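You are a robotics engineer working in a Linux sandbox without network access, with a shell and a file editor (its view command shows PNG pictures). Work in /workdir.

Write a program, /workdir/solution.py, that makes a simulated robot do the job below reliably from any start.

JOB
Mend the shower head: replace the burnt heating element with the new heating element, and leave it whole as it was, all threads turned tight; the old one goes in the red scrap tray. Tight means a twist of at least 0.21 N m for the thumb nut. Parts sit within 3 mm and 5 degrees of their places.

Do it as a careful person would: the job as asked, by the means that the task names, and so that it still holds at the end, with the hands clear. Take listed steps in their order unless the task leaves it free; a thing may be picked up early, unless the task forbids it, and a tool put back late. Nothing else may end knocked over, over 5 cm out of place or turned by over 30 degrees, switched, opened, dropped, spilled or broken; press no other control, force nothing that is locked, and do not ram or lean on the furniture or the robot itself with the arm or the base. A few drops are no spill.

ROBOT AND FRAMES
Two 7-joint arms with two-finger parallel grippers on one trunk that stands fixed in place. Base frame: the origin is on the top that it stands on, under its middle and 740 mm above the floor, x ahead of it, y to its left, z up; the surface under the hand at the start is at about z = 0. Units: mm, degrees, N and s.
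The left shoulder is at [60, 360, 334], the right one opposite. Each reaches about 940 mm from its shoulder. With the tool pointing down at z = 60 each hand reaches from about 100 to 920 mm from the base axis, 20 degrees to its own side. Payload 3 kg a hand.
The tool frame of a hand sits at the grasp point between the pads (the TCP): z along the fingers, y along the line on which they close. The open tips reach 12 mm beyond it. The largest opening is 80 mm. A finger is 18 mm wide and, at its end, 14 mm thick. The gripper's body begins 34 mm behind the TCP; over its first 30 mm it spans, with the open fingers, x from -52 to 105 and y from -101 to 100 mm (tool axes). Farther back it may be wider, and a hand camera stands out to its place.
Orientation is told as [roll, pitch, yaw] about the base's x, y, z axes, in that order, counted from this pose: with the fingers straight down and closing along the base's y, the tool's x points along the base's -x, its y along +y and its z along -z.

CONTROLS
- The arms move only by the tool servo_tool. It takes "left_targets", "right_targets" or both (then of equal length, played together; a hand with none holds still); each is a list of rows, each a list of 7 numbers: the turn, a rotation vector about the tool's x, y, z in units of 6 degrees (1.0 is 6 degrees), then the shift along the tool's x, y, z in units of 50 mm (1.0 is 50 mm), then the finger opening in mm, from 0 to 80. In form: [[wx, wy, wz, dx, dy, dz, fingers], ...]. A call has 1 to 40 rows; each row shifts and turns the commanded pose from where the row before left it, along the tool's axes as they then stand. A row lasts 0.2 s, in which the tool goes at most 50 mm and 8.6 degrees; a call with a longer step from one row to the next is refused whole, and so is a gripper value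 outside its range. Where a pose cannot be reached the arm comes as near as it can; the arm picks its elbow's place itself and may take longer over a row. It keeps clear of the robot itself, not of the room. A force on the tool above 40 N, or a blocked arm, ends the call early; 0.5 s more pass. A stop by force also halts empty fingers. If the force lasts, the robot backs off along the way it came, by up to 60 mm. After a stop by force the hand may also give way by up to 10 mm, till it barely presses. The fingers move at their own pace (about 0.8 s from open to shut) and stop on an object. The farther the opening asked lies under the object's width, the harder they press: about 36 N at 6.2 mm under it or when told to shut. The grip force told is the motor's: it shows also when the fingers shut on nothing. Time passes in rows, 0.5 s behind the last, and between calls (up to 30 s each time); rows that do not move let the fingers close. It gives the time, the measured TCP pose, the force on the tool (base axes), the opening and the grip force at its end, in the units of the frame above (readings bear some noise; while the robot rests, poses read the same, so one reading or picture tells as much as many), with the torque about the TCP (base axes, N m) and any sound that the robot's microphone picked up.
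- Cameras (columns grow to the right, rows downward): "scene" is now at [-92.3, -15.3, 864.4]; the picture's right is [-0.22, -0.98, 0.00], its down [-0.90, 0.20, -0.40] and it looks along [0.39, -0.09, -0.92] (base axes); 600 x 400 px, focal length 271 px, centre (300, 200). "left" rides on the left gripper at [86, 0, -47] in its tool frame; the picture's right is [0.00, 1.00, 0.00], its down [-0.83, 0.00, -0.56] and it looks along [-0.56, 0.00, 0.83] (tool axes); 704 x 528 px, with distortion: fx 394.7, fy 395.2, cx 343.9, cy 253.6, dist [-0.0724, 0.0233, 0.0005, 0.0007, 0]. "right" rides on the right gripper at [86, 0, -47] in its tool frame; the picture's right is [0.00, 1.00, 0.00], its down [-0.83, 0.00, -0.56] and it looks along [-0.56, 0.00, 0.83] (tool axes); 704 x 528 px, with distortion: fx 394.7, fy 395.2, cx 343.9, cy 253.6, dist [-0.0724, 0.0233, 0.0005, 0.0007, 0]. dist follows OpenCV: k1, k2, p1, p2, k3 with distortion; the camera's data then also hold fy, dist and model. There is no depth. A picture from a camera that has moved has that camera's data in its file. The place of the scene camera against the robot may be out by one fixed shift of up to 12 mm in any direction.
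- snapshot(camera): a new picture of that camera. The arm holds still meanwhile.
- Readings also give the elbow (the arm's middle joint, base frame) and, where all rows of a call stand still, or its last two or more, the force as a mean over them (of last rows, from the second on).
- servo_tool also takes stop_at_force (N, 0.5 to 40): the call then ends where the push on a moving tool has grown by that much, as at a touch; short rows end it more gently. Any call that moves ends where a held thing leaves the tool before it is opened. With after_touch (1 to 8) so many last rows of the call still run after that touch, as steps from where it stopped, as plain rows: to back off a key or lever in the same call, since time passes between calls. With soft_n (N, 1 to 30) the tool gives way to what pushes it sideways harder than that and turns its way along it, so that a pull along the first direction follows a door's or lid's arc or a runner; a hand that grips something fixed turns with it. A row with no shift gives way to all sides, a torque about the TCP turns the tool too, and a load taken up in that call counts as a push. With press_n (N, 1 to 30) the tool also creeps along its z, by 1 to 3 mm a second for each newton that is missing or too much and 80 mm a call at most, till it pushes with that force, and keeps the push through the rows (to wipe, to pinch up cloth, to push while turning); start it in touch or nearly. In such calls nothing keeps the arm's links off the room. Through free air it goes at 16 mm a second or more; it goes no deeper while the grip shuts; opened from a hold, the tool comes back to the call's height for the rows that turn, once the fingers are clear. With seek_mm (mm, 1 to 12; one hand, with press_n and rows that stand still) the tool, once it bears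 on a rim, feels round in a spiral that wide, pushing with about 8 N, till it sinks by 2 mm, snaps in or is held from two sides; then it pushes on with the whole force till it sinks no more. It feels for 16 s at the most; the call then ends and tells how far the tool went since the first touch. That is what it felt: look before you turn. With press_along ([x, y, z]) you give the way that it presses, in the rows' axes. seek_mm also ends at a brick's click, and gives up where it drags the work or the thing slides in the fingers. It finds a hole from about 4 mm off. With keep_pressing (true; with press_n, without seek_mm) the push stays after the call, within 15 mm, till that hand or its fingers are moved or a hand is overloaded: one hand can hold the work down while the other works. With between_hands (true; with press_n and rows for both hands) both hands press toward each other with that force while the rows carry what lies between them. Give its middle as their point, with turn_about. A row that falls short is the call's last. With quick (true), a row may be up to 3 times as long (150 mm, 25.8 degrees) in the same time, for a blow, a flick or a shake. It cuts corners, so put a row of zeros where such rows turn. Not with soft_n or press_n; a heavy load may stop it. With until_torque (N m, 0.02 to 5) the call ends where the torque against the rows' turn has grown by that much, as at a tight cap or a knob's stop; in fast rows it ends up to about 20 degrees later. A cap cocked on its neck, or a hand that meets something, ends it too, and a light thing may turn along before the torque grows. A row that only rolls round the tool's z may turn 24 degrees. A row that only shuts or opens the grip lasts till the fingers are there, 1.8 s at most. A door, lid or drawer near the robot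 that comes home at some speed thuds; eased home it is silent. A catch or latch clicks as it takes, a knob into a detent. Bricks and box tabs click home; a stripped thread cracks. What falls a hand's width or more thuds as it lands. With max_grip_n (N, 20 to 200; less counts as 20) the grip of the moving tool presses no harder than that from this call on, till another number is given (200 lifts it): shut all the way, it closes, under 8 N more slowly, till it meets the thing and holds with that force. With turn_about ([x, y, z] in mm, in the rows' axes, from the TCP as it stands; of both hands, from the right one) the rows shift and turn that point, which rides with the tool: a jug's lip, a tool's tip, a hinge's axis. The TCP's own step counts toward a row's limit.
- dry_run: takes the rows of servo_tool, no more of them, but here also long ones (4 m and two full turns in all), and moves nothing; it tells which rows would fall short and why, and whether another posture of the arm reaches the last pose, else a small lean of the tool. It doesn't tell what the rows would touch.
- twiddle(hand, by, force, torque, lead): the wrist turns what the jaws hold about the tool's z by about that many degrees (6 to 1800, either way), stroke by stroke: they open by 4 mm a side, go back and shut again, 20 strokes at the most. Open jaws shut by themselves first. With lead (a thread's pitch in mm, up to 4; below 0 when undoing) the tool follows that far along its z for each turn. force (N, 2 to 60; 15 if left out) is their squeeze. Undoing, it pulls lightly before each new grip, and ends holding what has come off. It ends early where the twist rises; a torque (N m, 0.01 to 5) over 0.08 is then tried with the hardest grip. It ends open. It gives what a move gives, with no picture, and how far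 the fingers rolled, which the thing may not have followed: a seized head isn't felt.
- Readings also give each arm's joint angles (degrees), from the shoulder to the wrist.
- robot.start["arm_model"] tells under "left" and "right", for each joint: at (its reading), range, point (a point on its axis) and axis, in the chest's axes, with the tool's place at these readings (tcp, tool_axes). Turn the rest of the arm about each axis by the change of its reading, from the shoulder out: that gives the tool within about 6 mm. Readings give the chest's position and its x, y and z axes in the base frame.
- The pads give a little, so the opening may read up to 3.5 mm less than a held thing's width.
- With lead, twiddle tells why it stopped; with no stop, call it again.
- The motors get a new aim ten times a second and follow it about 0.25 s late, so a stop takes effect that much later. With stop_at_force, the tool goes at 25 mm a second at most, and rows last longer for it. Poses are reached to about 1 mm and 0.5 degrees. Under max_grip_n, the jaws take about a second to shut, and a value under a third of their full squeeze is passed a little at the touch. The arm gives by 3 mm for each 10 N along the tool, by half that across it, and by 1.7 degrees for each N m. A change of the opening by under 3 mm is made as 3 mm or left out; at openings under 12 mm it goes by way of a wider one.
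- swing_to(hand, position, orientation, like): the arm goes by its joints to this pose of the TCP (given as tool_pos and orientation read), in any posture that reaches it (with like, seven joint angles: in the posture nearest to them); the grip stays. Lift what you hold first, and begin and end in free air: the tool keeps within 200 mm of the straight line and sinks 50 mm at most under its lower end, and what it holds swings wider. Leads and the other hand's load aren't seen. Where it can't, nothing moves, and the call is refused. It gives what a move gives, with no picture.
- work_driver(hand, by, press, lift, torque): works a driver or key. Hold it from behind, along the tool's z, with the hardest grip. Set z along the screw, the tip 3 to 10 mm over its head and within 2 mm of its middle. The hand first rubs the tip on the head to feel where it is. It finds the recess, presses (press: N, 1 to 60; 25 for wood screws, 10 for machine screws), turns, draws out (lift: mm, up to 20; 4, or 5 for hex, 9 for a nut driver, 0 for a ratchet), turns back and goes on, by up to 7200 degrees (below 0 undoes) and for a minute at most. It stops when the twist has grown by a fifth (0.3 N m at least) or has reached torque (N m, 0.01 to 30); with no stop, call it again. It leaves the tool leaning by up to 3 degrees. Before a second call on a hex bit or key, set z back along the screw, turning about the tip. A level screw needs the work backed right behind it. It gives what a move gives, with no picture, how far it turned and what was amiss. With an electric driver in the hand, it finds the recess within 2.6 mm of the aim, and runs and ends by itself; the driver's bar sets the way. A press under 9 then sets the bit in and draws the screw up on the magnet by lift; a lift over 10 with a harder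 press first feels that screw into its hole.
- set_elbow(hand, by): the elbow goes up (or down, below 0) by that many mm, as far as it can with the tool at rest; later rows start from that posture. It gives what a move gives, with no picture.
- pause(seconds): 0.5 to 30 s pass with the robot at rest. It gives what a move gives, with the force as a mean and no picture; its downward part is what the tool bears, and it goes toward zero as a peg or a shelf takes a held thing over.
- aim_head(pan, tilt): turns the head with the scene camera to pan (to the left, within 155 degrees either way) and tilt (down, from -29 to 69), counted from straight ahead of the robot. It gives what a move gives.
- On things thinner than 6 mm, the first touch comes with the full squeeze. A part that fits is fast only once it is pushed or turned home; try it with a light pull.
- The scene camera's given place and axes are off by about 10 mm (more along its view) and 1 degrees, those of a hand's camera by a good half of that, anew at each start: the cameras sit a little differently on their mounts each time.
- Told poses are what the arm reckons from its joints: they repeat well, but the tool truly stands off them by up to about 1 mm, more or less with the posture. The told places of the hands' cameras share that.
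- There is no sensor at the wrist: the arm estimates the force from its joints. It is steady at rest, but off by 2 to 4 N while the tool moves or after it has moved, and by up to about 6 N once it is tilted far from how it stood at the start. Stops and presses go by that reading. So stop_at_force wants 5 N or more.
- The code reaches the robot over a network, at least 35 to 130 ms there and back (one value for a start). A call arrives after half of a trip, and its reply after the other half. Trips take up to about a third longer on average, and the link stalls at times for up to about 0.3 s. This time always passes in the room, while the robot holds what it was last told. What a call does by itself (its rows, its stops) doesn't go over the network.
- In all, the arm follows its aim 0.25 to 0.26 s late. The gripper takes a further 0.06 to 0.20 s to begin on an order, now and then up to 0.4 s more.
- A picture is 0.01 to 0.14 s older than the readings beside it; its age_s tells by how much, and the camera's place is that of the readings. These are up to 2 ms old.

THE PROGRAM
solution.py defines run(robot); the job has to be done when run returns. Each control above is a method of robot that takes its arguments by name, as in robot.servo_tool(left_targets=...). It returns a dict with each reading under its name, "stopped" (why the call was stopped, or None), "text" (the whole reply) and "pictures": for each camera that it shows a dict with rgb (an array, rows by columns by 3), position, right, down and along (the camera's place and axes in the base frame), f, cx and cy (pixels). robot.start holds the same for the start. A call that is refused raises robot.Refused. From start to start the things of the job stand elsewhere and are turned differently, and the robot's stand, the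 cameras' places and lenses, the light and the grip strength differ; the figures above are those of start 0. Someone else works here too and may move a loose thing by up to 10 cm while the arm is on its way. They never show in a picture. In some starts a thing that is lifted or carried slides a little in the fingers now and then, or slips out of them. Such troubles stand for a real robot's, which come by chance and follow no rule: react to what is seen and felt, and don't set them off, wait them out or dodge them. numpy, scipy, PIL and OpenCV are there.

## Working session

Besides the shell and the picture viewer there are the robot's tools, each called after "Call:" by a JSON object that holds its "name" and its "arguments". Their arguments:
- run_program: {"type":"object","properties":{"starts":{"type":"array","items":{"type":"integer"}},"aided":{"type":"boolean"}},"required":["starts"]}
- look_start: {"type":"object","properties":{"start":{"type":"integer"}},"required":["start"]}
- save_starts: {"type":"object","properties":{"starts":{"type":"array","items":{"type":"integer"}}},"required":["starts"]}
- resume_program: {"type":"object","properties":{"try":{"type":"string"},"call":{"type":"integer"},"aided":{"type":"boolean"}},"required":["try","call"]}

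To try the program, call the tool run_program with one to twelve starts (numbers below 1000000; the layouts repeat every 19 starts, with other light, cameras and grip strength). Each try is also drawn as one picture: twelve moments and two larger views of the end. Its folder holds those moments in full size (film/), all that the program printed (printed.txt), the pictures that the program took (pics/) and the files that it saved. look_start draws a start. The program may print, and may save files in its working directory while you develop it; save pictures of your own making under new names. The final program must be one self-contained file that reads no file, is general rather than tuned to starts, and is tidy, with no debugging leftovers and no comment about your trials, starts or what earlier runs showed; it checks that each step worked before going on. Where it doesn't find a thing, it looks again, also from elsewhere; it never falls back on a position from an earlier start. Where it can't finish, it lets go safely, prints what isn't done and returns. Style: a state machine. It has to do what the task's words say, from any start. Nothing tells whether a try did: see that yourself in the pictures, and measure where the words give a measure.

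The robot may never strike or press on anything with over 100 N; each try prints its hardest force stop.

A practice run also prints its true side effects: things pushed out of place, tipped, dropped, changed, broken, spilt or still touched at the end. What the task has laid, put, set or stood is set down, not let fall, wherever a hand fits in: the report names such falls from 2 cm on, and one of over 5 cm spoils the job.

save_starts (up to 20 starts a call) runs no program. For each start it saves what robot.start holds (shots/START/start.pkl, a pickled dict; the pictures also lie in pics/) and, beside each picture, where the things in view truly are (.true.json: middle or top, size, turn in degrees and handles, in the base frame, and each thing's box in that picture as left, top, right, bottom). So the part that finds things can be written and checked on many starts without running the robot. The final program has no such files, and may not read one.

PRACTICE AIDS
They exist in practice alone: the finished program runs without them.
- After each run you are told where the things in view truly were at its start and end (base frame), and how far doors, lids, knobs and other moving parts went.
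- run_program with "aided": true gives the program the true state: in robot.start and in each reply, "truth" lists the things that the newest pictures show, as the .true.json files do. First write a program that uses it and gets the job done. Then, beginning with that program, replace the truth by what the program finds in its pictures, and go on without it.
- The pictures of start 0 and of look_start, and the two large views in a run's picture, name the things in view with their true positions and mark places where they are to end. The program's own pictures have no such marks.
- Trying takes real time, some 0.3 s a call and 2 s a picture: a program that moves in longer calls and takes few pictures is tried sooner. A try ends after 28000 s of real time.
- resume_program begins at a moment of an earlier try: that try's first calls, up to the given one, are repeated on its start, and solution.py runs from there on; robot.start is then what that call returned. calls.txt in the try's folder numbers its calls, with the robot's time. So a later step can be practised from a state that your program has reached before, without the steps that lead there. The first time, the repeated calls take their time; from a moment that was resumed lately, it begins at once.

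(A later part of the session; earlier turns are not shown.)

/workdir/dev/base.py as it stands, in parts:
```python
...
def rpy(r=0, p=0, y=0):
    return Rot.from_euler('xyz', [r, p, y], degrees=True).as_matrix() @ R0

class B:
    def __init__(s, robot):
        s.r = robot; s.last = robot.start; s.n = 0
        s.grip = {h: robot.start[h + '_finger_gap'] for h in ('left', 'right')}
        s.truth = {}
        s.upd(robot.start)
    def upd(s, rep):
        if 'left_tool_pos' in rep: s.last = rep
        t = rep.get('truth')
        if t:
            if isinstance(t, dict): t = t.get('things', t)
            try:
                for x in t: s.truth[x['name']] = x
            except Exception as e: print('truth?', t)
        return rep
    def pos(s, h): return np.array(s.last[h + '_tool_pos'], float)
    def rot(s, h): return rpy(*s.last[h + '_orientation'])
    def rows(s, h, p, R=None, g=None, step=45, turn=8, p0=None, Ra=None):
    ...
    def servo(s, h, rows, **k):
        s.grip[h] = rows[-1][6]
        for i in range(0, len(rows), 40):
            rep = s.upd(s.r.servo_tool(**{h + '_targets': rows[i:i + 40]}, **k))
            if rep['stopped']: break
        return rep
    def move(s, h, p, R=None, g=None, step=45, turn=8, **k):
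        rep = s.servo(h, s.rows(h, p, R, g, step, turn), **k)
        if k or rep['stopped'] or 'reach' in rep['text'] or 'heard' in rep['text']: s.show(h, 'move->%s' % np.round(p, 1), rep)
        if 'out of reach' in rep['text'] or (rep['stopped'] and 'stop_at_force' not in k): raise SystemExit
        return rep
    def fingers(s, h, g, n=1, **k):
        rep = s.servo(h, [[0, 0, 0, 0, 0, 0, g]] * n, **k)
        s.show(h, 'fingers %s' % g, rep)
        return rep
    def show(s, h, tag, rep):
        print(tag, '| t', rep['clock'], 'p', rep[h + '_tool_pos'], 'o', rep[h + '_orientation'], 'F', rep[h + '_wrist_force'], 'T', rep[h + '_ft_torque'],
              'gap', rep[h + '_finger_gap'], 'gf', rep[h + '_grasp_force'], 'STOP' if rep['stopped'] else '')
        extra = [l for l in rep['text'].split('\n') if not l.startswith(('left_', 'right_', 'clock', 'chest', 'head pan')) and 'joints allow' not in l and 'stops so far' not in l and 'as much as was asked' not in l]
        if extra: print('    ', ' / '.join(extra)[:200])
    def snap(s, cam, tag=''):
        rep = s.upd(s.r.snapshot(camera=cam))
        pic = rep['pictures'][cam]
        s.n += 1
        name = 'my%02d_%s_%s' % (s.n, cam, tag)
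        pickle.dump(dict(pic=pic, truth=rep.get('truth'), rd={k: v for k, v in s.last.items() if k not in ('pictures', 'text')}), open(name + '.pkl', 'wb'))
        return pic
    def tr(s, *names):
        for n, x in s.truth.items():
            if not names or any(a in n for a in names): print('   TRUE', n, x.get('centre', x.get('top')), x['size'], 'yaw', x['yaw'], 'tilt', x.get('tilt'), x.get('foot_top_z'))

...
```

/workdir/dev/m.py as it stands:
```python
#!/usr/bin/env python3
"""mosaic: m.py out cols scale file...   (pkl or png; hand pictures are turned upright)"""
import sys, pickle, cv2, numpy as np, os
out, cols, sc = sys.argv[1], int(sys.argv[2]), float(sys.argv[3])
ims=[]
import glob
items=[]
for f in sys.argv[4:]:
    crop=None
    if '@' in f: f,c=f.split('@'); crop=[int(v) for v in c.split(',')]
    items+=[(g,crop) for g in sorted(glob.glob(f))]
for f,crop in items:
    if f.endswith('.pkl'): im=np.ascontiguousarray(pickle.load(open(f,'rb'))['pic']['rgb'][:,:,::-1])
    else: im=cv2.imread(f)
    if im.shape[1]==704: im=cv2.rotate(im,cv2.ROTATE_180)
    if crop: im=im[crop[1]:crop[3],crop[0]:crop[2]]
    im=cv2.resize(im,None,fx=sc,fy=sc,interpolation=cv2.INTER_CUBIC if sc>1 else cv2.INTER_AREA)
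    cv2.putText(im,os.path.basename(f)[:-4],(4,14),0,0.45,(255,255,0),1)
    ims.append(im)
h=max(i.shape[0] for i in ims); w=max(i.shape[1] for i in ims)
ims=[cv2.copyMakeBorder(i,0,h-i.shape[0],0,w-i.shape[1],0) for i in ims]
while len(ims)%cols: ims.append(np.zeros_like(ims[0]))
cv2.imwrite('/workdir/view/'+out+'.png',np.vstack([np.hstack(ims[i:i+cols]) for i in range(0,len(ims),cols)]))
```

View /workdir/view/a.png

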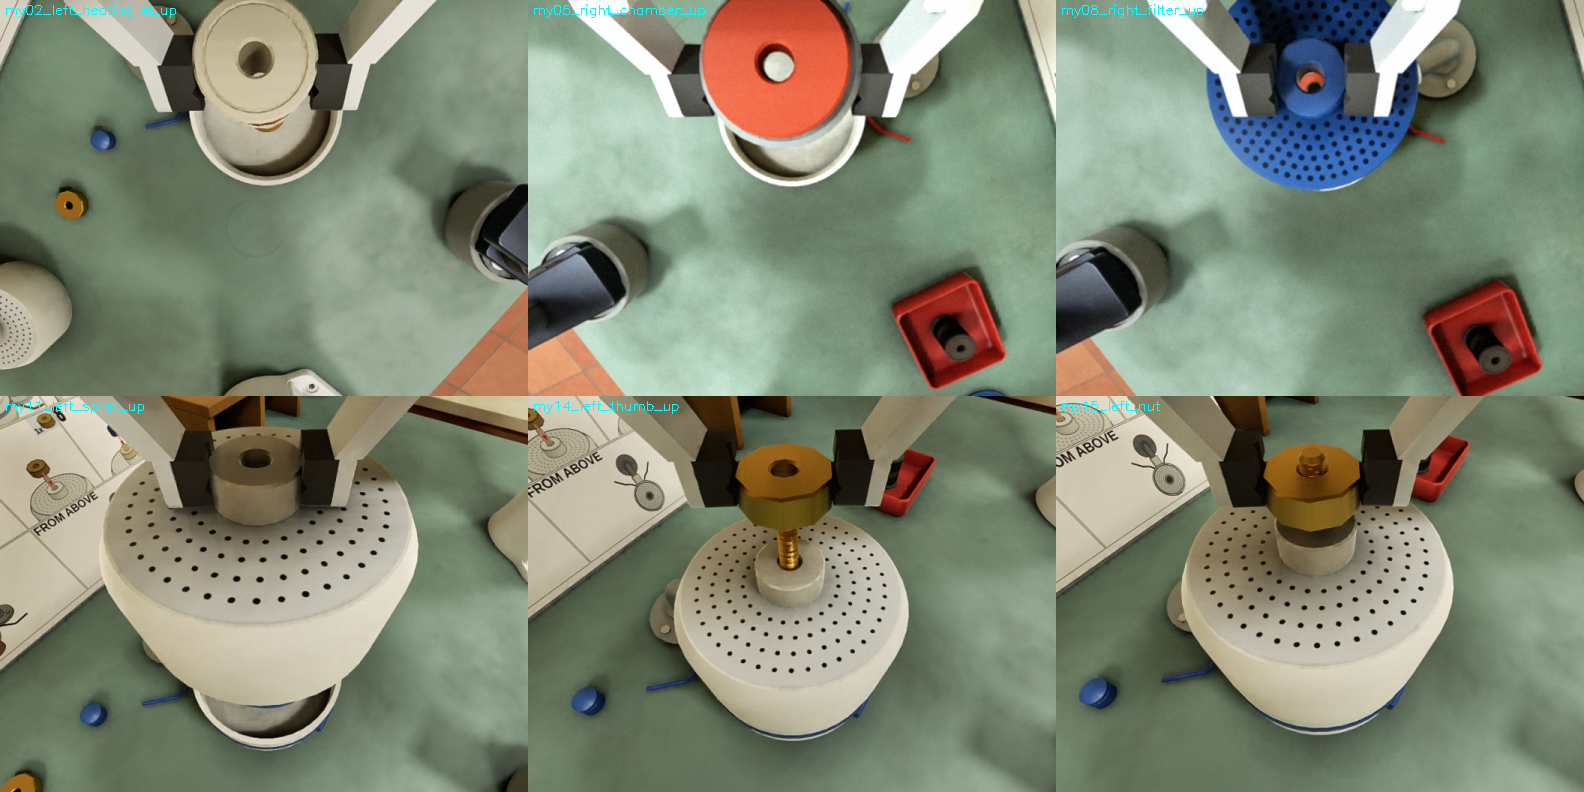

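```bash
cd /workdir; cat runs/019_start0/printed.txt | cut -c1-230 | sed -n 24,30p; cat > dev/e15.py <<'EOF'
def run(robot):
    b = B(robot); h = 'left'
    b.grip[h] = 0
    def J(): return b.last[h + '_joint angles'][6]
    rep = b.upd(robot.pause(seconds=0.5)); b.show(h, 'rest', rep); print('j7', J())
    def roll(deg, lead=0.0, per=24, g=None, **k):
        n = math.ceil(abs(deg) / per)
        rows = [[0, 0, deg / n / 6, 0, 0, lead * deg / n / 360 / 50, b.grip[h] if g is None else g]] * n
        rep = b.servo(h, rows, **k); b.show(h, 'roll %s j7 %s' % (deg, J()), rep); return rep
    # first stroke from where it is
    roll(100 - J(), 1.25, press_n=3, until_torque=0.25)
    for k in range(9):
        b.fingers(h, 42)
        roll(-288, g=42)
        b.fingers(h, 0)
        rep = roll(288, 1.25, until_torque=0.2)
        b.snap(h, 'k%d' % k); b.tr('nut', 'spray')
        if rep['stopped']: break
    rep = b.upd(robot.pause(seconds=0.5)); b.show(h, 'rest', rep)
EOF
cat dev/base.py dev/e15.py > solution.py
```

```text
  foot 89.4 62
seek | t 520.2 p [270.6, 39.7, 125.5] o [-0.1, 49.7, 61.2] F [-11.0, 8.5, 5.7] T [0.1, -0.14, -0.02] gap 46.5 gf 35.3 
     the right tool went since the first touch: [0.4, -0.6, 0.5]
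  foot 89.5 62
fingers 64 | t 521.8 p [270.6, 39.7, 125.4] o [-0.1, 49.6, 61.0] F [-1.0, 0.0, -0.8] T [0.35, -0.24, 0.01] gap 63.4 gf 0.1 
   TRUE heating chamber [270.0, 40.0, 86.0] [47.0, 47.0, 47.0] yaw -95.0 tilt 0 [62.0, 109.0]
   TRUE seal ring [271.0, 40.0, 114.0] [38.0, 38.0, 9.0] yaw -99.0 tilt 0 [109.0, 118.0]
```

Call:
{"name": "resume_program", "arguments": {"try": "019_start0", "call": 241, "aided": true}}

```text
start 0: the program ran to its end; ended at 627 s after 13 calls; force stops 0; side effects: du nut is still touched; picture: runs/020_start0/film.png
truly, at the start (base frame, mm): heating element middle [227.0, 206.0, 21.0], turned -1.0 degrees; spray head middle [270.0, 40.0, 120.0], turned -90.0 degrees; thumb nut middle [270.0, 40.0, 158.0], turned -90.0 degrees; end cap middle [270.0, 40.0, 175.0], turned -90.0 degrees; scrap top [320.0, -260.0, 4.0], turned -90.0 degrees; washer tin middle [640.0, 500.0, 159.0], turned -90.0 degrees; putty tin middle [640.0, -480.0, 146.0], turned -90.0 degrees; shower leaflet middle [619.0, 53.0, 133.0], turned -91.0 degrees
truly, at the end (base frame, mm): spray head middle [269.0, 40.0, 120.0], turned -124.0 degrees; thumb nut middle [270.0, 40.0, 163.0], turned 93.0 degrees; burnt heating element middle [320.0, -260.0, 25.0], turned -132.0 degrees; scrap top [320.0, -260.0, 4.0], turned -90.0 degrees; putty tin middle [640.0, -480.0, 146.0], turned -90.0 degrees; red scrap tray middle [320.0, -260.0, 14.0], turned -90.0 degrees; shower leaflet middle [619.0, 53.0, 133.0], turned -91.0 degrees
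rest | t 602.7 p [270.3, 39.7, 173.4] o [0.0, 0.1, -56.8] F [0.4, 0.4, -0.9] T [0.07, 0.08, 0.14] gap 31.3 gf 35.6 
j7 -5.9
roll 105.9 j7 -108.2 | t 605.1 p [269.8, 39.9, 173.0] o [-0.1, 0.0, -163.0] F [-1.7, 1.1, 2.0] T [0.24, -0.11, 0.14] gap 31.3 gf 35.7 
fingers 42 | t 606.6 p [269.8, 39.9, 173.0] o [-0.1, 0.0, -163.1] F [-0.8, -0.2, -1.3] T [0.23, -0.13, 0.17] gap 42.3 gf 0.0 
roll -288 j7 118.8 | t 610.5 p [270.2, 39.7, 171.4] o [-0.1, -0.3, 112.4] F [-0.9, -3.3, -0.6] T [0.44, -0.14, 0.12] gap 42.3 gf 0.2 
     left hand out of reach, approached as far as the arm can: row 12 (row 12: the arm would meet the robot's body; short by 0.0 mm and 13.0 degrees)
fingers 0 | t 611.7 p [270.2, 39.7, 171.5] o [-0.1, -0.3, 112.4] F [-0.6, -3.0, -0.9] T [0.42, -0.15, 0.13] gap 31.0 gf 36.5 
roll 288 j7 -151.6 | t 615.9 p [270.3, 40.3, 170.5] o [0.0, 0.2, -175.8] F [1.2, -1.2, -0.5] T [0.26, 0.1, 0.25] gap 31.0 gf 35.8 
   TRUE spray head [269.0, 40.0, 120.0] [112.0, 112.0, 64.0] yaw -124.0 tilt 0 [88.0, 152.0]
   TRUE thumb nut [270.0, 40.0, 164.0] [32.0, 32.0, 12.0] yaw -3.0 tilt 0 [158.0, 170.0]
fingers 42 | t 617.0 p [270.3, 40.4, 170.5] o [0.0, 0.2, -175.8] F [1.3, -0.9, -0.6] T [0.24, 0.09, 0.21] gap 42.0 gf 0.1 
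roll -288 j7 119.1 | t 620.0 p [269.9, 40.2, 170.2] o [-0.1, -0.2, 112.7] F [-0.2, -0.6, -0.4] T [0.09, -0.11, 0.03] gap 42.0 gf 0.2 
fingers 0 | t 621.1 p [270.0, 40.4, 170.1] o [-0.1, -0.2, 112.4] F [-0.4, -0.7, -0.7] T [0.19, -0.23, 0.07] gap 29.2 gf 36.1 
roll 288 j7 -133.7 | t 625.8 p [269.9, 40.0, 169.2] o [0.1, 0.1, -155.1] F [0.2, -0.4, -2.8] T [0.05, 0.07, 0.1] gap 29.2 gf 36.2 STOP
     stopped in row 12 (left hand): the torque grew by the amount asked; the commanded pose is now the measured one
   TRUE spray head [269.0, 40.0, 120.0] [112.0, 112.0, 64.0] yaw -124.0 tilt 0 [88.0, 152.0]
   TRUE thumb nut [270.0, 40.0, 163.0] [32.0, 32.0, 12.0] yaw 93.0 tilt 0 [157.0, 169.0]
rest | t 627.0 p [269.9, 40.0, 169.2] o [0.1, 0.0, -155.1] F [-0.2, -0.3, -2.6] T [0.08, 0.04, 0.1] gap 29.2 gf 36.6
```

```bash
cd /workdir; tail -2 runs/020_start0/calls.txt; cat > dev/e16.py <<'EOF'
def run(robot):
    b = B(robot); h = 'left'
    b.grip[h] = 0
    def J(): return b.last[h + '_joint angles'][6]
    def roll(deg, lead=0.0, per=24, g=None, **k):
        n = math.ceil(abs(deg) / per)
        rows = [[0, 0, deg / n / 6, 0, 0, lead * deg / n / 360 / 50, b.grip[h] if g is None else g]] * n
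        rep = b.servo(h, rows, **k); b.show(h, 'roll %s j7 %s' % (deg, J()), rep); return rep
    for k in range(9):
        b.fingers(h, 42)
        roll(J() - 105, g=42)
        b.fingers(h, 0)
        rep = roll(288, 1.25, until_torque=0.35)
        b.snap(h, 'k%d' % k); b.tr('nut')
        if rep['stopped'] or b.pos(h)[2] < 166.3: break
    rep = b.upd(robot.pause(seconds=0.5)); b.show(h, 'rest', rep)
EOF
cat dev/base.py dev/e16.py > solution.py
```

```text
253 625.9 s snapshot
254 627.0 s pause
```

Call:
{"name": "resume_program", "arguments": {"try": "020_start0", "call": 254, "aided": true}}

```text
start 0: the program ran to its end; ended at 663 s after 21 calls; force stops 0; side effects: du nut is still touched; picture: runs/021_start0/film.png
truly, at the start (base frame, mm): heating element middle [227.0, 206.0, 21.0], turned -1.0 degrees; spray head middle [270.0, 40.0, 120.0], turned -90.0 degrees; thumb nut middle [270.0, 40.0, 158.0], turned -90.0 degrees; end cap middle [270.0, 40.0, 175.0], turned -90.0 degrees; scrap top [320.0, -260.0, 4.0], turned -90.0 degrees; washer tin middle [640.0, 500.0, 159.0], turned -90.0 degrees; putty tin middle [640.0, -480.0, 146.0], turned -90.0 degrees; shower leaflet middle [619.0, 53.0, 133.0], turned -91.0 degrees
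truly, at the end (base frame, mm): spray head middle [269.0, 40.0, 120.0], turned -124.0 degrees; thumb nut middle [270.0, 40.0, 159.0], turned 18.0 degrees; end cap middle [400.0, 149.0, 9.0], turned -90.0 degrees; burnt heating element middle [320.0, -260.0, 25.0], turned -132.0 degrees; scrap top [320.0, -260.0, 4.0], turned -90.0 degrees; putty tin middle [640.0, -480.0, 146.0], turned -90.0 degrees; red scrap tray middle [320.0, -260.0, 14.0], turned -90.0 degrees; shower leaflet middle [619.0, 53.0, 133.0], turned -91.0 degrees
269.8, 40.1, 169.3] o [0.1, 0.0, -155.1] F [0.7, -0.2, -2.3] T [0.09, 0.15, 0.06] gap 42.1 gf 0.1 
roll -238.7 j7 90.7 | t 630.7 p [269.8, 39.9, 169.5] o [-0.2, 0.1, 83.9] F [0.1, 0.8, -1.8] T [0.11, 0.1, 0.17] gap 42.1 gf 0.0 
fingers 0 | t 632.2 p [270.0, 40.0, 169.4] o [-0.1, 0.1, 83.8] F [0.9, -2.0, -0.9] T [0.41, 0.22, 0.11] gap 30.9 gf 36.4 
roll 288 j7 -176.5 | t 635.6 p [270.2, 40.0, 168.5] o [0.0, 0.0, 155.6] F [-1.3, -2.3, -0.9] T [0.21, -0.13, 0.28] gap 30.8 gf 36.1 
   TRUE thumb nut [270.0, 40.0, 162.0] [32.0, 32.0, 12.0] yaw 166.0 tilt 0 [156.0, 168.0]
fingers 42 | t 636.7 p [270.2, 40.0, 168.4] o [0.0, 0.0, 155.6] F [-0.7, -0.5, -1.9] T [0.13, -0.06, 0.31] gap 41.9 gf 0.1 
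roll -281.5 j7 84.6 | t 639.7 p [270.1, 39.7, 168.0] o [-0.2, -0.1, 77.6] F [-0.4, -1.1, -0.4] T [0.42, 0.04, 0.28] gap 41.9 gf 0.0 
fingers 0 | t 640.8 p [270.0, 39.7, 168.0] o [-0.2, -0.1, 77.3] F [-1.8, -0.1, -0.4] T [0.31, 0.0, 0.27] gap 31.5 gf 36.0 
roll 288 j7 -182.7 | t 643.8 p [270.2, 39.9, 166.9] o [-0.2, 0.1, 149.1] F [0.8, -2.6, -2.7] T [0.31, 0.05, 0.12] gap 31.5 gf 35.8 
   TRUE thumb nut [270.0, 40.0, 161.0] [32.0, 32.0, 12.0] yaw -122.0 tilt 0 [155.0, 167.0]
fingers 42 | t 644.9 p [270.1, 39.9, 166.8] o [-0.2, 0.1, 149.2] F [1.3, -1.5, -2.7] T [0.29, 0.05, 0.16] gap 42.4 gf 0.1 
roll -287.6 j7 84.0 | t 648.0 p [270.1, 40.4, 167.0] o [-0.4, 0.0, 77.3] F [-1.2, -0.8, 0.7] T [0.1, -0.12, 0.29] gap 42.4 gf 0.2 
fingers 0 | t 649.7 p [269.8, 39.8, 167.3] o [-0.3, -0.1, 76.9] F [-1.4, -1.3, -0.5] T [0.21, -0.04, 0.33] gap 29.2 gf 35.5 
roll 288 j7 -183.9 | t 652.7 p [270.1, 39.9, 166.4] o [-0.1, 0.3, 148.6] F [-1.4, -1.5, 2.2] T [0.21, -0.28, 0.2] gap 29.2 gf 36.1 
   TRUE thumb nut [270.0, 40.0, 160.0] [32.0, 32.0, 12.0] yaw -54.0 tilt 0 [154.0, 166.0]
fingers 42 | t 653.9 p [270.5, 40.1, 165.1] o [0.1, -0.1, 148.7] F [-0.2, -1.1, -0.9] T [0.17, -0.17, 0.26] gap 42.1 gf 0.1 
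roll -288.8 j7 84.6 | t 657.1 p [270.0, 39.8, 165.5] o [-0.2, -0.1, 77.9] F [-1.4, -1.3, -1.2] T [0.32, -0.14, 0.2] gap 42.1 gf 0.1 
fingers 0 | t 658.6 p [270.2, 40.0, 165.5] o [-0.1, -0.1, 77.6] F [-1.7, -0.4, -1.1] T [0.21, -0.17, 0.13] gap 31.3 gf 35.3 
roll 288 j7 -183.9 | t 661.6 p [270.3, 40.0, 164.5] o [-0.1, 0.3, 149.4] F [0.4, -1.5, -1.7] T [0.23, 0.14, 0.28] gap 31.3 gf 35.7 
   TRUE thumb nut [270.0, 40.0, 159.0] [32.0, 32.0, 12.0] yaw 18.0 tilt 0 [153.0, 165.0]
rest | t 662.8 p [270.3, 40.0, 164.5] o [-0.1, 0.3, 149.6] F [0.3, -1.9, -2.0] T [0.31, -0.05, 0.29] gap 31.3 gf 35.8
```

```bash
cd /workdir; tail -1 runs/021_start0/calls.txt; cat > dev/e17.py <<'EOF'
def run(robot):
    b = B(robot); h = 'left'
    b.grip[h] = 0
    def J(): return b.last[h + '_joint angles'][6]
    def roll(deg, lead=0.0, per=24, g=None, **k):
        n = math.ceil(abs(deg) / per)
        rows = [[0, 0, deg / n / 6, 0, 0, lead * deg / n / 360 / 50, b.grip[h] if g is None else g]] * n
        rep = b.servo(h, rows, **k)
        print('roll', deg, 'yaw', rep[h + '_orientation'][2], 'z', rep[h + '_tool_pos'][2], 'Fz', rep[h + '_wrist_force'][2], 'Tz', rep[h + '_ft_torque'][2], 'gap', rep[h + '_finger_gap'], rep['stopped'] or '', 'heard' in rep['text'] and rep['text'][rep['text'].find('heard'):][:40])
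        return rep
    for s in range(3):
        b.fingers(h, 42)
        roll(J() - 105, g=42)
        b.fingers(h, 0)
        for k in range(24):
            rep = roll(12, 1.25, per=6)
            if k % 4 == 3 or abs(rep[h + '_ft_torque'][2]) > 0.45:
                b.snap(h, 'k%d' % k); b.tr('nut', 'spray')
            if abs(rep[h + '_ft_torque'][2]) > 0.7 or rep['stopped']: 
                for k in range(2): rep = b.upd(robot.pause(seconds=0.5)); b.show(h, 'rest', rep)
                b.fingers(h, 42)
                rep = b.upd(robot.pause(seconds=0.5)); b.show(h, 'rest', rep)
                return
EOF
cat dev/base.py dev/e17.py > solution.py
```

```text
275 662.8 s pause
```

Call:
{"name": "resume_program", "arguments": {"try": "021_start0", "call": 275, "aided": true}}

```text
start 0: the program ran to its end; ended at 711 s after 49 calls; force stops 0; side effects: none; picture: runs/022_start0/film.png
truly, at the start (base frame, mm): heating element middle [227.0, 206.0, 21.0], turned -1.0 degrees; spray head middle [270.0, 40.0, 120.0], turned -90.0 degrees; thumb nut middle [270.0, 40.0, 158.0], turned -90.0 degrees; end cap middle [270.0, 40.0, 175.0], turned -90.0 degrees; scrap top [320.0, -260.0, 4.0], turned -90.0 degrees; washer tin middle [640.0, 500.0, 159.0], turned -90.0 degrees; putty tin middle [640.0, -480.0, 146.0], turned -90.0 degrees; shower leaflet middle [619.0, 53.0, 133.0], turned -91.0 degrees
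truly, at the end (base frame, mm): spray head middle [270.0, 40.0, 120.0], turned 138.0 degrees; thumb nut middle [270.0, 40.0, 158.0], turned 33.0 degrees; burnt heating element middle [320.0, -260.0, 25.0], turned -132.0 degrees; scrap top [320.0, -260.0, 4.0], turned -90.0 degrees; putty tin middle [640.0, -480.0, 146.0], turned -90.0 degrees; red scrap tray middle [320.0, -260.0, 14.0], turned -90.0 degrees; shower leaflet middle [619.0, 53.0, 133.0], turned -91.0 degrees
 164.0]
roll 12 yaw -125.6 z 164.3 Fz -1.6 Tz 0.25 gap 29.2  False
roll 12 yaw -137.5 z 164.3 Fz -2.1 Tz 0.13 gap 29.2  False
roll 12 yaw -149.6 z 164.3 Fz -2.3 Tz 0.02 gap 29.2  False
roll 12 yaw -161.8 z 164.2 Fz -2.1 Tz -0.04 gap 29.2  False
   TRUE spray head [270.0, 40.0, 120.0] [112.0, 112.0, 64.0] yaw -174.0 tilt 0 [88.0, 152.0]
   TRUE thumb nut [270.0, 40.0, 158.0] [32.0, 32.0, 12.0] yaw 131.0 tilt 0 [152.0, 164.0]
roll 12 yaw -173.5 z 164.2 Fz -1.0 Tz 0.0 gap 29.2  False
roll 12 yaw 174.4 z 164.2 Fz 0.8 Tz 0.08 gap 29.2  False
roll 12 yaw 162.3 z 163.9 Fz -1.9 Tz 0.19 gap 29.2  False
roll 12 yaw 150.5 z 163.9 Fz -2.3 Tz 0.08 gap 29.2  False
   TRUE spray head [270.0, 40.0, 120.0] [112.0, 112.0, 64.0] yaw 138.0 tilt 0 [88.0, 152.0]
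   TRUE thumb nut [270.0, 40.0, 158.0] [32.0, 32.0, 12.0] yaw 83.0 tilt 0 [152.0, 164.0]
fingers 42 | t 694.3 p [270.2, 40.1, 163.9] o [0.0, 0.3, 150.5] F [-0.8, -1.3, -2.1] T [0.22, -0.11, 0.1] gap 42.3 gf 0.0 
roll -288.2 yaw 78.9 z 163.9 Fz -2.3 Tz 0.1 gap 42.3  False
fingers 0 | t 699.1 p [270.2, 40.1, 163.9] o [-0.2, 0.0, 78.7] F [2.0, -0.9, -0.7] T [0.27, 0.33, 0.11] gap 31.3 gf 36.2 
roll 12 yaw 66.5 z 163.9 Fz -1.9 Tz 0.07 gap 31.3  False
roll 12 yaw 54.5 z 163.8 Fz -2.5 Tz -0.02 gap 31.3  False
roll 12 yaw 42.6 z 164.0 Fz -0.9 Tz 0.09 gap 31.0  False
roll 12 yaw 30.3 z 164.5 Fz -0.7 Tz -0.05 gap 29.5  False
   TRUE spray head [270.0, 40.0, 120.0] [112.0, 112.0, 64.0] yaw 138.0 tilt 0 [88.0, 152.0]
   TRUE thumb nut [270.0, 40.0, 158.0] [32.0, 32.0, 12.0] yaw 50.0 tilt 0 [152.0, 164.0]
roll 12 yaw 19.5 z 164.6 Fz -0.6 Tz 0.55 gap 29.2  False
   TRUE spray head [270.0, 40.0, 120.0] [112.0, 112.0, 64.0] yaw 138.0 tilt 0 [88.0, 152.0]
   TRUE thumb nut [270.0, 40.0, 158.0] [32.0, 32.0, 12.0] yaw 42.0 tilt 0 [152.0, 164.0]
roll 12 yaw 7.6 z 164.7 Fz -1.9 Tz 0.76 gap 29.5  False
   TRUE spray head [270.0, 40.0, 120.0] [112.0, 112.0, 64.0] yaw 138.0 tilt 0 [88.0, 152.0]
   TRUE thumb nut [270.0, 40.0, 158.0] [32.0, 32.0, 12.0] yaw 33.0 tilt 0 [152.0, 164.0]
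rest | t 707.4 p [270.6, 40.3, 164.7] o [0.0, 0.1, 7.4] F [-0.7, -2.1, -1.8] T [0.25, -0.27, 0.52] gap 29.5 gf 36.4 
rest | t 708.5 p [270.6, 40.3, 164.7] o [0.0, 0.1, 7.3] F [-1.2, -1.5, -1.8] T [0.24, -0.38, 0.44] gap 29.5 gf 35.4 
fingers 42 | t 710.3 p [270.5, 40.3, 164.5] o [0.0, 0.1, 6.8] F [0.1, -1.3, -0.9] T [0.1, -0.06, 0.16] gap 42.4 gf 0.1 
rest | t 711.4 p [270.5, 40.3, 164.6] o [0.0, 0.1, 6.8] F [0.1, -1.3, -0.9] T [0.12, -0.07, 0.16] gap 42.4 gf 0.0
```

```bash
cd /workdir; cat runs/022_start0/printed.txt | cut -c1-150 | head -48; tail -22 runs/022_start0/calls.txt
```

```text
fingers 42 | t 663.8 p [270.0, 40.1, 164.6] o [-0.1, 0.3, 149.7] F [1.0, -1.8, -2.0] T [0.25, 0.05, 0.29] gap 42.4 gf 0.1 
roll -288.7 yaw 78.9 z 164.6 Fz -2.1 Tz -0.04 gap 42.4  False
fingers 0 | t 668.0 p [270.0, 39.9, 164.7] o [-0.1, -0.1, 78.3] F [-1.8, -1.5, -2.1] T [0.19, -0.08, 0.03] gap 30.3 gf 36.4 
roll 12 yaw 66.2 z 164.6 Fz -2.7 Tz 0.16 gap 30.1  False
roll 12 yaw 54.2 z 164.6 Fz -1.7 Tz -0.14 gap 30.1  False
roll 12 yaw 42.6 z 164.6 Fz -0.1 Tz 0.09 gap 30.1  False
roll 12 yaw 30.5 z 164.5 Fz -1.4 Tz 0.06 gap 30.1  False
   TRUE spray head [269.0, 40.0, 120.0] [112.0, 112.0, 64.0] yaw -124.0 tilt 0 [88.0, 152.0]
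   TRUE thumb nut [270.0, 40.0, 159.0] [32.0, 32.0, 12.0] yaw -31.0 tilt 0 [153.0, 165.0]
roll 12 yaw 18.4 z 164.5 Fz -2.1 Tz 0.11 gap 29.2  False
roll 12 yaw 6.5 z 164.4 Fz -1.6 Tz 0.13 gap 29.2  False
roll 12 yaw -5.7 z 164.4 Fz 0.5 Tz -0.06 gap 29.2  False
roll 12 yaw -17.8 z 164.3 Fz -0.3 Tz 0.07 gap 29.2  False
   TRUE spray head [269.0, 40.0, 120.0] [112.0, 112.0, 64.0] yaw -124.0 tilt 0 [88.0, 152.0]
   TRUE thumb nut [270.0, 40.0, 159.0] [32.0, 32.0, 12.0] yaw -86.0 tilt 0 [153.0, 165.0]
roll 12 yaw -29.5 z 164.3 Fz -2.4 Tz 0.08 gap 29.2  False
roll 12 yaw -41.6 z 164.2 Fz -1.8 Tz 0.16 gap 29.2  False
roll 12 yaw -53.7 z 164.2 Fz -2.3 Tz 0.15 gap 29.2  False
roll 12 yaw -65.5 z 164.2 Fz -1.6 Tz 0.17 gap 29.2  False
   TRUE spray head [269.0, 40.0, 120.0] [112.0, 112.0, 64.0] yaw -124.0 tilt 0 [88.0, 152.0]
   TRUE thumb nut [270.0, 40.0, 159.0] [32.0, 32.0, 12.0] yaw -134.0 tilt 0 [153.0, 165.0]
roll 12 yaw -77.7 z 164.3 Fz -0.6 Tz 0.16 gap 29.2  False
roll 12 yaw -89.6 z 164.4 Fz -1.0 Tz 0.21 gap 29.2  False
roll 12 yaw -101.7 z 164.4 Fz -2.1 Tz 0.21 gap 29.2  False
roll 12 yaw -113.8 z 164.4 Fz -0.5 Tz 0.16 gap 29.2  False
   TRUE spray head [270.0, 41.0, 120.0] [112.0, 112.0, 64.0] yaw -137.0 tilt 0 [88.0, 152.0]
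   TRUE thumb nut [270.0, 40.0, 158.0] [32.0, 32.0, 12.0] yaw 179.0 tilt 0 [152.0, 164.0]
roll 12 yaw -125.6 z 164.3 Fz -1.6 Tz 0.25 gap 29.2  False
roll 12 yaw -137.5 z 164.3 Fz -2.1 Tz 0.13 gap 29.2  False
roll 12 yaw -149.6 z 164.3 Fz -2.3 Tz 0.02 gap 29.2  False
roll 12 yaw -161.8 z 164.2 Fz -2.1 Tz -0.04 gap 29.2  False
   TRUE spray head [270.0, 40.0, 120.0] [112.0, 112.0, 64.0] yaw -174.0 tilt 0 [88.0, 152.0]
   TRUE thumb nut [270.0, 40.0, 158.0] [32.0, 32.0, 12.0] yaw 131.0 tilt 0 [152.0, 164.0]
roll 12 yaw -173.5 z 164.2 Fz -1.0 Tz 0.0 gap 29.2  False
roll 12 yaw 174.4 z 164.2 Fz 0.8 Tz 0.08 gap 29.2  False
roll 12 yaw 162.3 z 163.9 Fz -1.9 Tz 0.19 gap 29.2  False
roll 12 yaw 150.5 z 163.9 Fz -2.3 Tz 0.08 gap 29.2  False
   TRUE spray head [270.0, 40.0, 120.0] [112.0, 112.0, 64.0] yaw 138.0 tilt 0 [88.0, 152.0]
   TRUE thumb nut [270.0, 40.0, 158.0] [32.0, 32.0, 12.0] yaw 83.0 tilt 0 [152.0, 164.0]
fingers 42 | t 694.3 p [270.2, 40.1, 163.9] o [0.0, 0.3, 150.5] F [-0.8, -1.3, -2.1] T [0.22, -0.11, 0.1] gap 42.3 gf 0.0 
roll -288.2 yaw 78.9 z 163.9 Fz -2.3 Tz 0.1 gap 42.3  False
fingers 0 | t 699.1 p [270.2, 40.1, 163.9] o [-0.2, 0.0, 78.7] F [2.0, -0.9, -0.7] T [0.27, 0.33, 0.11] gap 31.3 gf 36.2 
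roll 12 yaw 66.5 z 163.9 Fz -1.9 Tz 0.07 gap 31.3  False
roll 12 yaw 54.5 z 163.8 Fz -2.5 Tz -0.02 gap 31.3  False
roll 12 yaw 42.6 z 164.0 Fz -0.9 Tz 0.09 gap 31.0  False
roll 12 yaw 30.3 z 164.5 Fz -0.7 Tz -0.05 gap 29.5  False
   TRUE spray head [270.0, 40.0, 120.0] [112.0, 112.0, 64.0] yaw 138.0 tilt 0 [88.0, 152.0]
   TRUE thumb nut [270.0, 40.0, 158.0] [32.0, 32.0, 12.0] yaw 50.0 tilt 0 [152.0, 164.0]
303 688.9 s snapshot
304 689.9 s servo_tool
305 690.9 s servo_tool
306 692.0 s servo_tool
307 693.0 s servo_tool
308 693.1 s snapshot
309 694.3 s servo_tool
310 697.5 s servo_tool
311 699.1 s servo_tool
312 700.1 s servo_tool
313 701.1 s servo_tool
314 702.9 s servo_tool
315 703.9 s servo_tool
316 704.0 s snapshot
317 705.1 s servo_tool
318 705.2 s snapshot
319 706.2 s servo_tool
320 706.3 s snapshot
321 707.4 s pause
322 708.5 s pause
323 710.3 s servo_tool
324 711.4 s pause
```

```bash
cd /workdir; cat > dev/e18.py <<'EOF'
def run(robot):
    b = B(robot); h = 'left'
    b.grip[h] = 0
    def J(): return b.last[h + '_joint angles'][6]
    def roll(deg, lead=0.0, per=24, g=None, **k):
        n = math.ceil(abs(deg) / per)
        rows = [[0, 0, deg / n / 6, 0, 0, lead * deg / n / 360 / 50, b.grip[h] if g is None else g]] * n
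        rep = b.servo(h, rows, **k)
        print('roll', deg, 'yaw', rep[h + '_orientation'][2], 'z', rep[h + '_tool_pos'][2], 'Fz', rep[h + '_wrist_force'][2], 'Tz', rep[h + '_ft_torque'][2], 'gap', rep[h + '_finger_gap'], rep['stopped'] or '', 'heard' in rep['text'] and rep['text'][rep['text'].find('heard'):][:40], end=' ')
        b.snap(h); print(b.truth['thumb nut']['yaw'], b.truth['thumb nut']['centre'])
        return rep
    for k in range(22):
        rep = roll(6, 1.25, per=6)
        if rep['stopped']: break
EOF
cat dev/base.py dev/e18.py > solution.py
```

```text
(no output)
```

Call:
{"name": "resume_program", "arguments": {"try": "022_start0", "call": 315, "aided": true}}

```text
start 0: the program ran to its end; ended at 725 s after 44 calls; force stops 0; side effects: du nut is still touched; picture: runs/023_start0/film.png
truly, at the start (base frame, mm): heating element middle [227.0, 206.0, 21.0], turned -1.0 degrees; spray head middle [270.0, 40.0, 120.0], turned -90.0 degrees; thumb nut middle [270.0, 40.0, 158.0], turned -90.0 degrees; end cap middle [270.0, 40.0, 175.0], turned -90.0 degrees; scrap top [320.0, -260.0, 4.0], turned -90.0 degrees; washer tin middle [640.0, 500.0, 159.0], turned -90.0 degrees; putty tin middle [640.0, -480.0, 146.0], turned -90.0 degrees; shower leaflet middle [619.0, 53.0, 133.0], turned -91.0 degrees
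truly, at the end (base frame, mm): spray head middle [270.0, 40.0, 120.0], turned 138.0 degrees; thumb nut middle [270.0, 40.0, 158.0], turned 31.0 degrees; burnt heating element middle [320.0, -260.0, 25.0], turned -132.0 degrees; scrap top [320.0, -260.0, 4.0], turned -90.0 degrees; putty tin middle [640.0, -480.0, 146.0], turned -90.0 degrees; red scrap tray middle [320.0, -260.0, 14.0], turned -90.0 degrees; shower leaflet middle [619.0, 53.0, 133.0], turned -91.0 degrees
roll 6 yaw 25.2 z 164.8 Fz -0.9 Tz 0.4 gap 29.2  False 47.0 [270.0, 40.0, 158.0]
roll 6 yaw 19.2 z 164.8 Fz -2.7 Tz 0.53 gap 29.2  False 42.0 [270.0, 40.0, 158.0]
roll 6 yaw 13.9 z 164.8 Fz -2.3 Tz 0.73 gap 29.2  False 37.0 [270.0, 40.0, 158.0]
roll 6 yaw 7.9 z 164.8 Fz -1.4 Tz 0.74 gap 29.2  False 32.0 [270.0, 40.0, 158.0]
roll 6 yaw 1.4 z 165.0 Fz -1.3 Tz 0.51 gap 30.4  False 32.0 [270.0, 40.0, 158.0]
roll 6 yaw -4.7 z 165.2 Fz -1.2 Tz 0.52 gap 31.0  False 32.0 [270.0, 40.0, 158.0]
roll 6 yaw -11.1 z 165.2 Fz -1.5 Tz 0.35 gap 31.3  False 32.0 [270.0, 40.0, 158.0]
roll 6 yaw -17.0 z 165.0 Fz 0.6 Tz 0.26 gap 31.3  False 32.0 [270.0, 40.0, 158.0]
roll 6 yaw -23.4 z 165.0 Fz -1.3 Tz 0.24 gap 30.9  False 32.0 [270.0, 40.0, 158.0]
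roll 6 yaw -29.5 z 165.0 Fz -1.9 Tz 0.07 gap 30.1  False 32.0 [270.0, 40.0, 158.0]
roll 6 yaw -35.1 z 165.0 Fz -1.8 Tz 0.27 gap 29.2  False 32.0 [270.0, 40.0, 158.0]
roll 6 yaw -40.1 z 165.0 Fz -1.4 Tz 0.76 gap 29.8  False 32.0 [270.0, 40.0, 158.0]
roll 6 yaw -46.7 z 165.0 Fz -1.0 Tz 0.47 gap 30.8  False 32.0 [270.0, 40.0, 158.0]
roll 6 yaw -53.0 z 165.0 Fz -1.7 Tz 0.47 gap 31.3  False 32.0 [270.0, 40.0, 158.0]
roll 6 yaw -59.3 z 165.0 Fz 0.6 Tz 0.44 gap 31.3  False 32.0 [270.0, 40.0, 158.0]
roll 6 yaw -65.1 z 165.0 Fz -1.7 Tz 0.32 gap 31.0  False 32.0 [270.0, 40.0, 158.0]
roll 6 yaw -71.4 z 164.9 Fz -0.8 Tz -0.1 gap 30.4  False 32.0 [270.0, 40.0, 158.0]
roll 6 yaw -77.6 z 164.9 Fz -2.2 Tz -0.14 gap 29.5  False 32.0 [270.0, 40.0, 158.0]
roll 6 yaw -82.0 z 164.9 Fz -2.0 Tz 0.75 gap 29.2  False 32.0 [270.0, 40.0, 158.0]
roll 6 yaw -88.5 z 164.9 Fz -1.2 Tz 0.64 gap 30.3  False 31.0 [270.0, 40.0, 158.0]
roll 6 yaw -94.6 z 164.9 Fz -1.6 Tz 0.37 gap 31.0  False 31.0 [270.0, 40.0, 158.0]
roll 6 yaw -100.6 z 164.8 Fz -0.9 Tz 0.42 gap 31.3  False 31.0 [270.0, 40.0, 158.0]
```

```bash
cd /workdir; cat > dev/e19.py <<'EOF'
def run(robot):
    b = B(robot); h = 'left'
    H = np.array([270., 40, 0]); P = np.array([400., 149, 0])
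    b.move(h, H + [0,0,230])
    R = rpy(0, 0, -45)
    b.move(h, P + [0,0,230], R, g=40)
    b.move(h, P + [0,0,80], R); b.snap(h, 'cap80'); b.tr('cap')
    b.move(h, P + [0,0,20], R)
    b.move(h, P + [0,0,13.5], R, step=3)
    b.fingers(h, 0); b.snap(h, 'capin'); b.tr('cap')
    b.move(h, P + [0,0,200], R, step=25)
    b.move(h, H + [1.0,0,200], R, step=25)
    b.snap(h, 'capup'); b.tr('cap')
    for z in np.arange(193, 174, -1.5):
        rep = b.move(h, H + [1.0,0,z], R, step=3); b.show(h, 'z %s' % z, rep)
        if rep[h + '_wrist_force'][2] > 25: break
    b.snap(h, 'capon'); b.tr('cap')
    b.fingers(h, 40)
    b.move(h, H + [0,0,230], R)
    b.snap(h, 'capdone'); b.tr('cap')
EOF
cat dev/base.py dev/e19.py > solution.py
```

```text
(no output)
```

Call:
{"name": "resume_program", "arguments": {"try": "022_start0", "call": 324, "aided": true}}

```text
start 0: the program ran to its end; ended at 738 s after 28 calls; force stops 0; side effects: none; picture: runs/024_start0/film.png
truly, at the start (base frame, mm): heating element middle [227.0, 206.0, 21.0], turned -1.0 degrees; spray head middle [270.0, 40.0, 120.0], turned -90.0 degrees; thumb nut middle [270.0, 40.0, 158.0], turned -90.0 degrees; end cap middle [270.0, 40.0, 175.0], turned -90.0 degrees; scrap top [320.0, -260.0, 4.0], turned -90.0 degrees; washer tin middle [640.0, 500.0, 159.0], turned -90.0 degrees; putty tin middle [640.0, -480.0, 146.0], turned -90.0 degrees; shower leaflet middle [619.0, 53.0, 133.0], turned -91.0 degrees
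truly, at the end (base frame, mm): spray head middle [270.0, 40.0, 120.0], turned 138.0 degrees; thumb nut middle [270.0, 40.0, 158.0], turned 33.0 degrees; end cap middle [270.0, 40.0, 175.0], turned -90.0 degrees; burnt heating element middle [320.0, -260.0, 25.0], turned -132.0 degrees; scrap top [320.0, -260.0, 4.0], turned -90.0 degrees; putty tin middle [640.0, -480.0, 146.0], turned -90.0 degrees; shower leaflet middle [619.0, 53.0, 133.0], turned -91.0 degrees; red scrap tray middle [320.0, -260.0, 14.0], turned -90.0 degrees
   TRUE end cap [400.0, 149.0, 9.0] [20.0, 20.0, 18.0] yaw -90.0 tilt 0 [0.0, 18.0]
fingers 0 | t 719.1 p [399.9, 148.3, 13.7] o [-0.1, 0.3, -45.0] F [1.5, -2.3, -2.0] T [0.3, 0.15, 0.13] gap 19.3 gf 35.9 
   TRUE end cap [399.0, 149.0, 9.0] [20.0, 20.0, 18.0] yaw -90.0 tilt 0 [0.0, 18.0]
   TRUE end cap [269.0, 42.0, 194.0] [20.0, 20.0, 18.0] yaw -90.0 tilt 1 [185.0, 203.0]
z 193.0 | t 724.9 p [271.7, 39.3, 192.9] o [-0.1, -0.3, -44.9] F [1.3, 0.9, -1.1] T [-0.02, 0.24, 0.22] gap 19.3 gf 36.1 
z 191.5 | t 725.7 p [270.7, 40.7, 191.4] o [0.2, 0.4, -44.9] F [-1.2, -1.1, -2.2] T [0.23, -0.05, 0.18] gap 19.3 gf 35.9 
z 190.0 | t 726.5 p [271.4, 39.1, 190.5] o [-0.1, -0.2, -44.9] F [0.1, 0.5, -1.0] T [0.08, 0.0, 0.22] gap 19.3 gf 35.7 
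z 188.5 | t 727.4 p [270.6, 40.1, 188.8] o [-0.1, -0.3, -44.9] F [1.1, -2.7, -1.9] T [0.14, 0.05, 0.23] gap 19.3 gf 35.9 
z 187.0 | t 728.2 p [270.8, 40.0, 186.7] o [0.0, 0.4, -45.4] F [-0.7, -1.1, -0.2] T [0.23, -0.1, 0.13] gap 19.3 gf 36.0 
z 185.5 | t 729.0 p [270.6, 39.8, 185.7] o [0.3, 0.0, -44.9] F [-0.7, -0.6, -0.7] T [0.22, -0.15, 0.16] gap 19.3 gf 36.0 
z 184.0 | t 729.8 p [271.2, 39.8, 183.5] o [0.2, -0.1, -44.9] F [0.4, -4.7, -1.1] T [0.25, 0.01, 0.18] gap 19.3 gf 36.0 
z 182.5 | t 730.6 p [271.0, 40.1, 182.6] o [-0.3, 0.3, -45.0] F [-1.3, -4.2, -0.5] T [0.21, -0.14, 0.17] gap 19.3 gf 35.8 
z 181.0 | t 731.4 p [270.8, 40.0, 181.4] o [0.0, -0.2, -45.1] F [-0.7, -3.3, -0.8] T [0.08, -0.07, 0.15] gap 19.3 gf 36.2 
z 179.5 | t 732.2 p [270.9, 40.0, 180.9] o [0.0, -0.2, -45.1] F [-0.8, -2.1, 3.1] T [0.05, -0.04, 0.14] gap 19.3 gf 36.2 
move->[271.  40. 178.] | t 733.0 p [270.9, 39.3, 179.8] o [0.0, 0.0, -45.1] F [-3.6, -2.5, 7.2] T [0.13, 0.0, 0.19] gap 19.3 gf 35.7 
     heard: snap
z 178.0 | t 733.0 p [270.9, 39.3, 179.8] o [0.0, 0.0, -45.1] F [-3.6, -2.5, 7.2] T [0.13, 0.0, 0.19] gap 19.3 gf 35.7 
     heard: snap
z 176.5 | t 734.0 p [270.9, 39.4, 179.8] o [-0.1, -0.2, -45.1] F [-6.2, -1.1, 19.1] T [0.09, 0.0, 0.2] gap 19.3 gf 35.9 
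z 175.0 | t 735.1 p [271.1, 39.2, 177.5] o [0.0, 0.2, -44.7] F [-7.3, -4.1, 26.8] T [0.2, 0.18, 0.14] gap 19.3 gf 35.8 
   TRUE end cap [270.0, 40.0, 175.0] [20.0, 20.0, 18.0] yaw -90.0 tilt 0 [166.0, 184.0]
fingers 40 | t 736.6 p [271.0, 39.2, 177.5] o [0.0, 0.2, -44.8] F [0.7, -0.6, -1.1] T [0.15, 0.03, 0.08] gap 40.2 gf 0.1 
   TRUE end cap [270.0, 40.0, 175.0] [20.0, 20.0, 18.0] yaw -90.0 tilt 0 [166.0, 184.0]
```

```bash
cd /workdir; ls runs/0*/my*.pkl | awk -F/ '{print $2}' | uniq -c; ls runs/002_start0/my* runs/003_start0/my* runs/004_start0/my* | xargs -n1 basename | tr '\n' ' '; python3 dev/m.py a 2 1.1 shots/0/pics/000_left.png shots/5/pics/000_right.png runs/024_start0/my01*.pkl runs/024_start0/my02*.pkl
```

```text
      5 002_start0
      7 003_start0
      8 004_start0
      1 005_start0
      9 006_start0
      9 007_start0
      9 008_start0
      4 009_start0
      9 011_start0
     10 012_start0
      1 014_start0
     20 015_start0
     10 016_start0
      1 017_start0
      1 018_start0
      1 018_start17
      1 018_start4
     15 019_start0
      2 020_start0
      4 021_start0
      9 022_start0
     22 023_start0
      5 024_start0
my01_left_leaf.pkl my02_left_leaf.pkl my03_left_head.pkl my04_left_side.pkl my05_left_el.pkl my01_right_hand.pkl my02_right_hand2.pkl my03_left_over.pkl my04_left_at.pkl my05_right_at.pkl my06_left_grip.pkl my07_right_pulled.pkl my01_left_rod.pkl my02_left_nut.pkl my03_right_nut.pkl my04_left_tw.pkl my05_left_tw.pkl my06_left_tw.pkl my07_left_tw.pkl my08_left_tw.pkl 
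```

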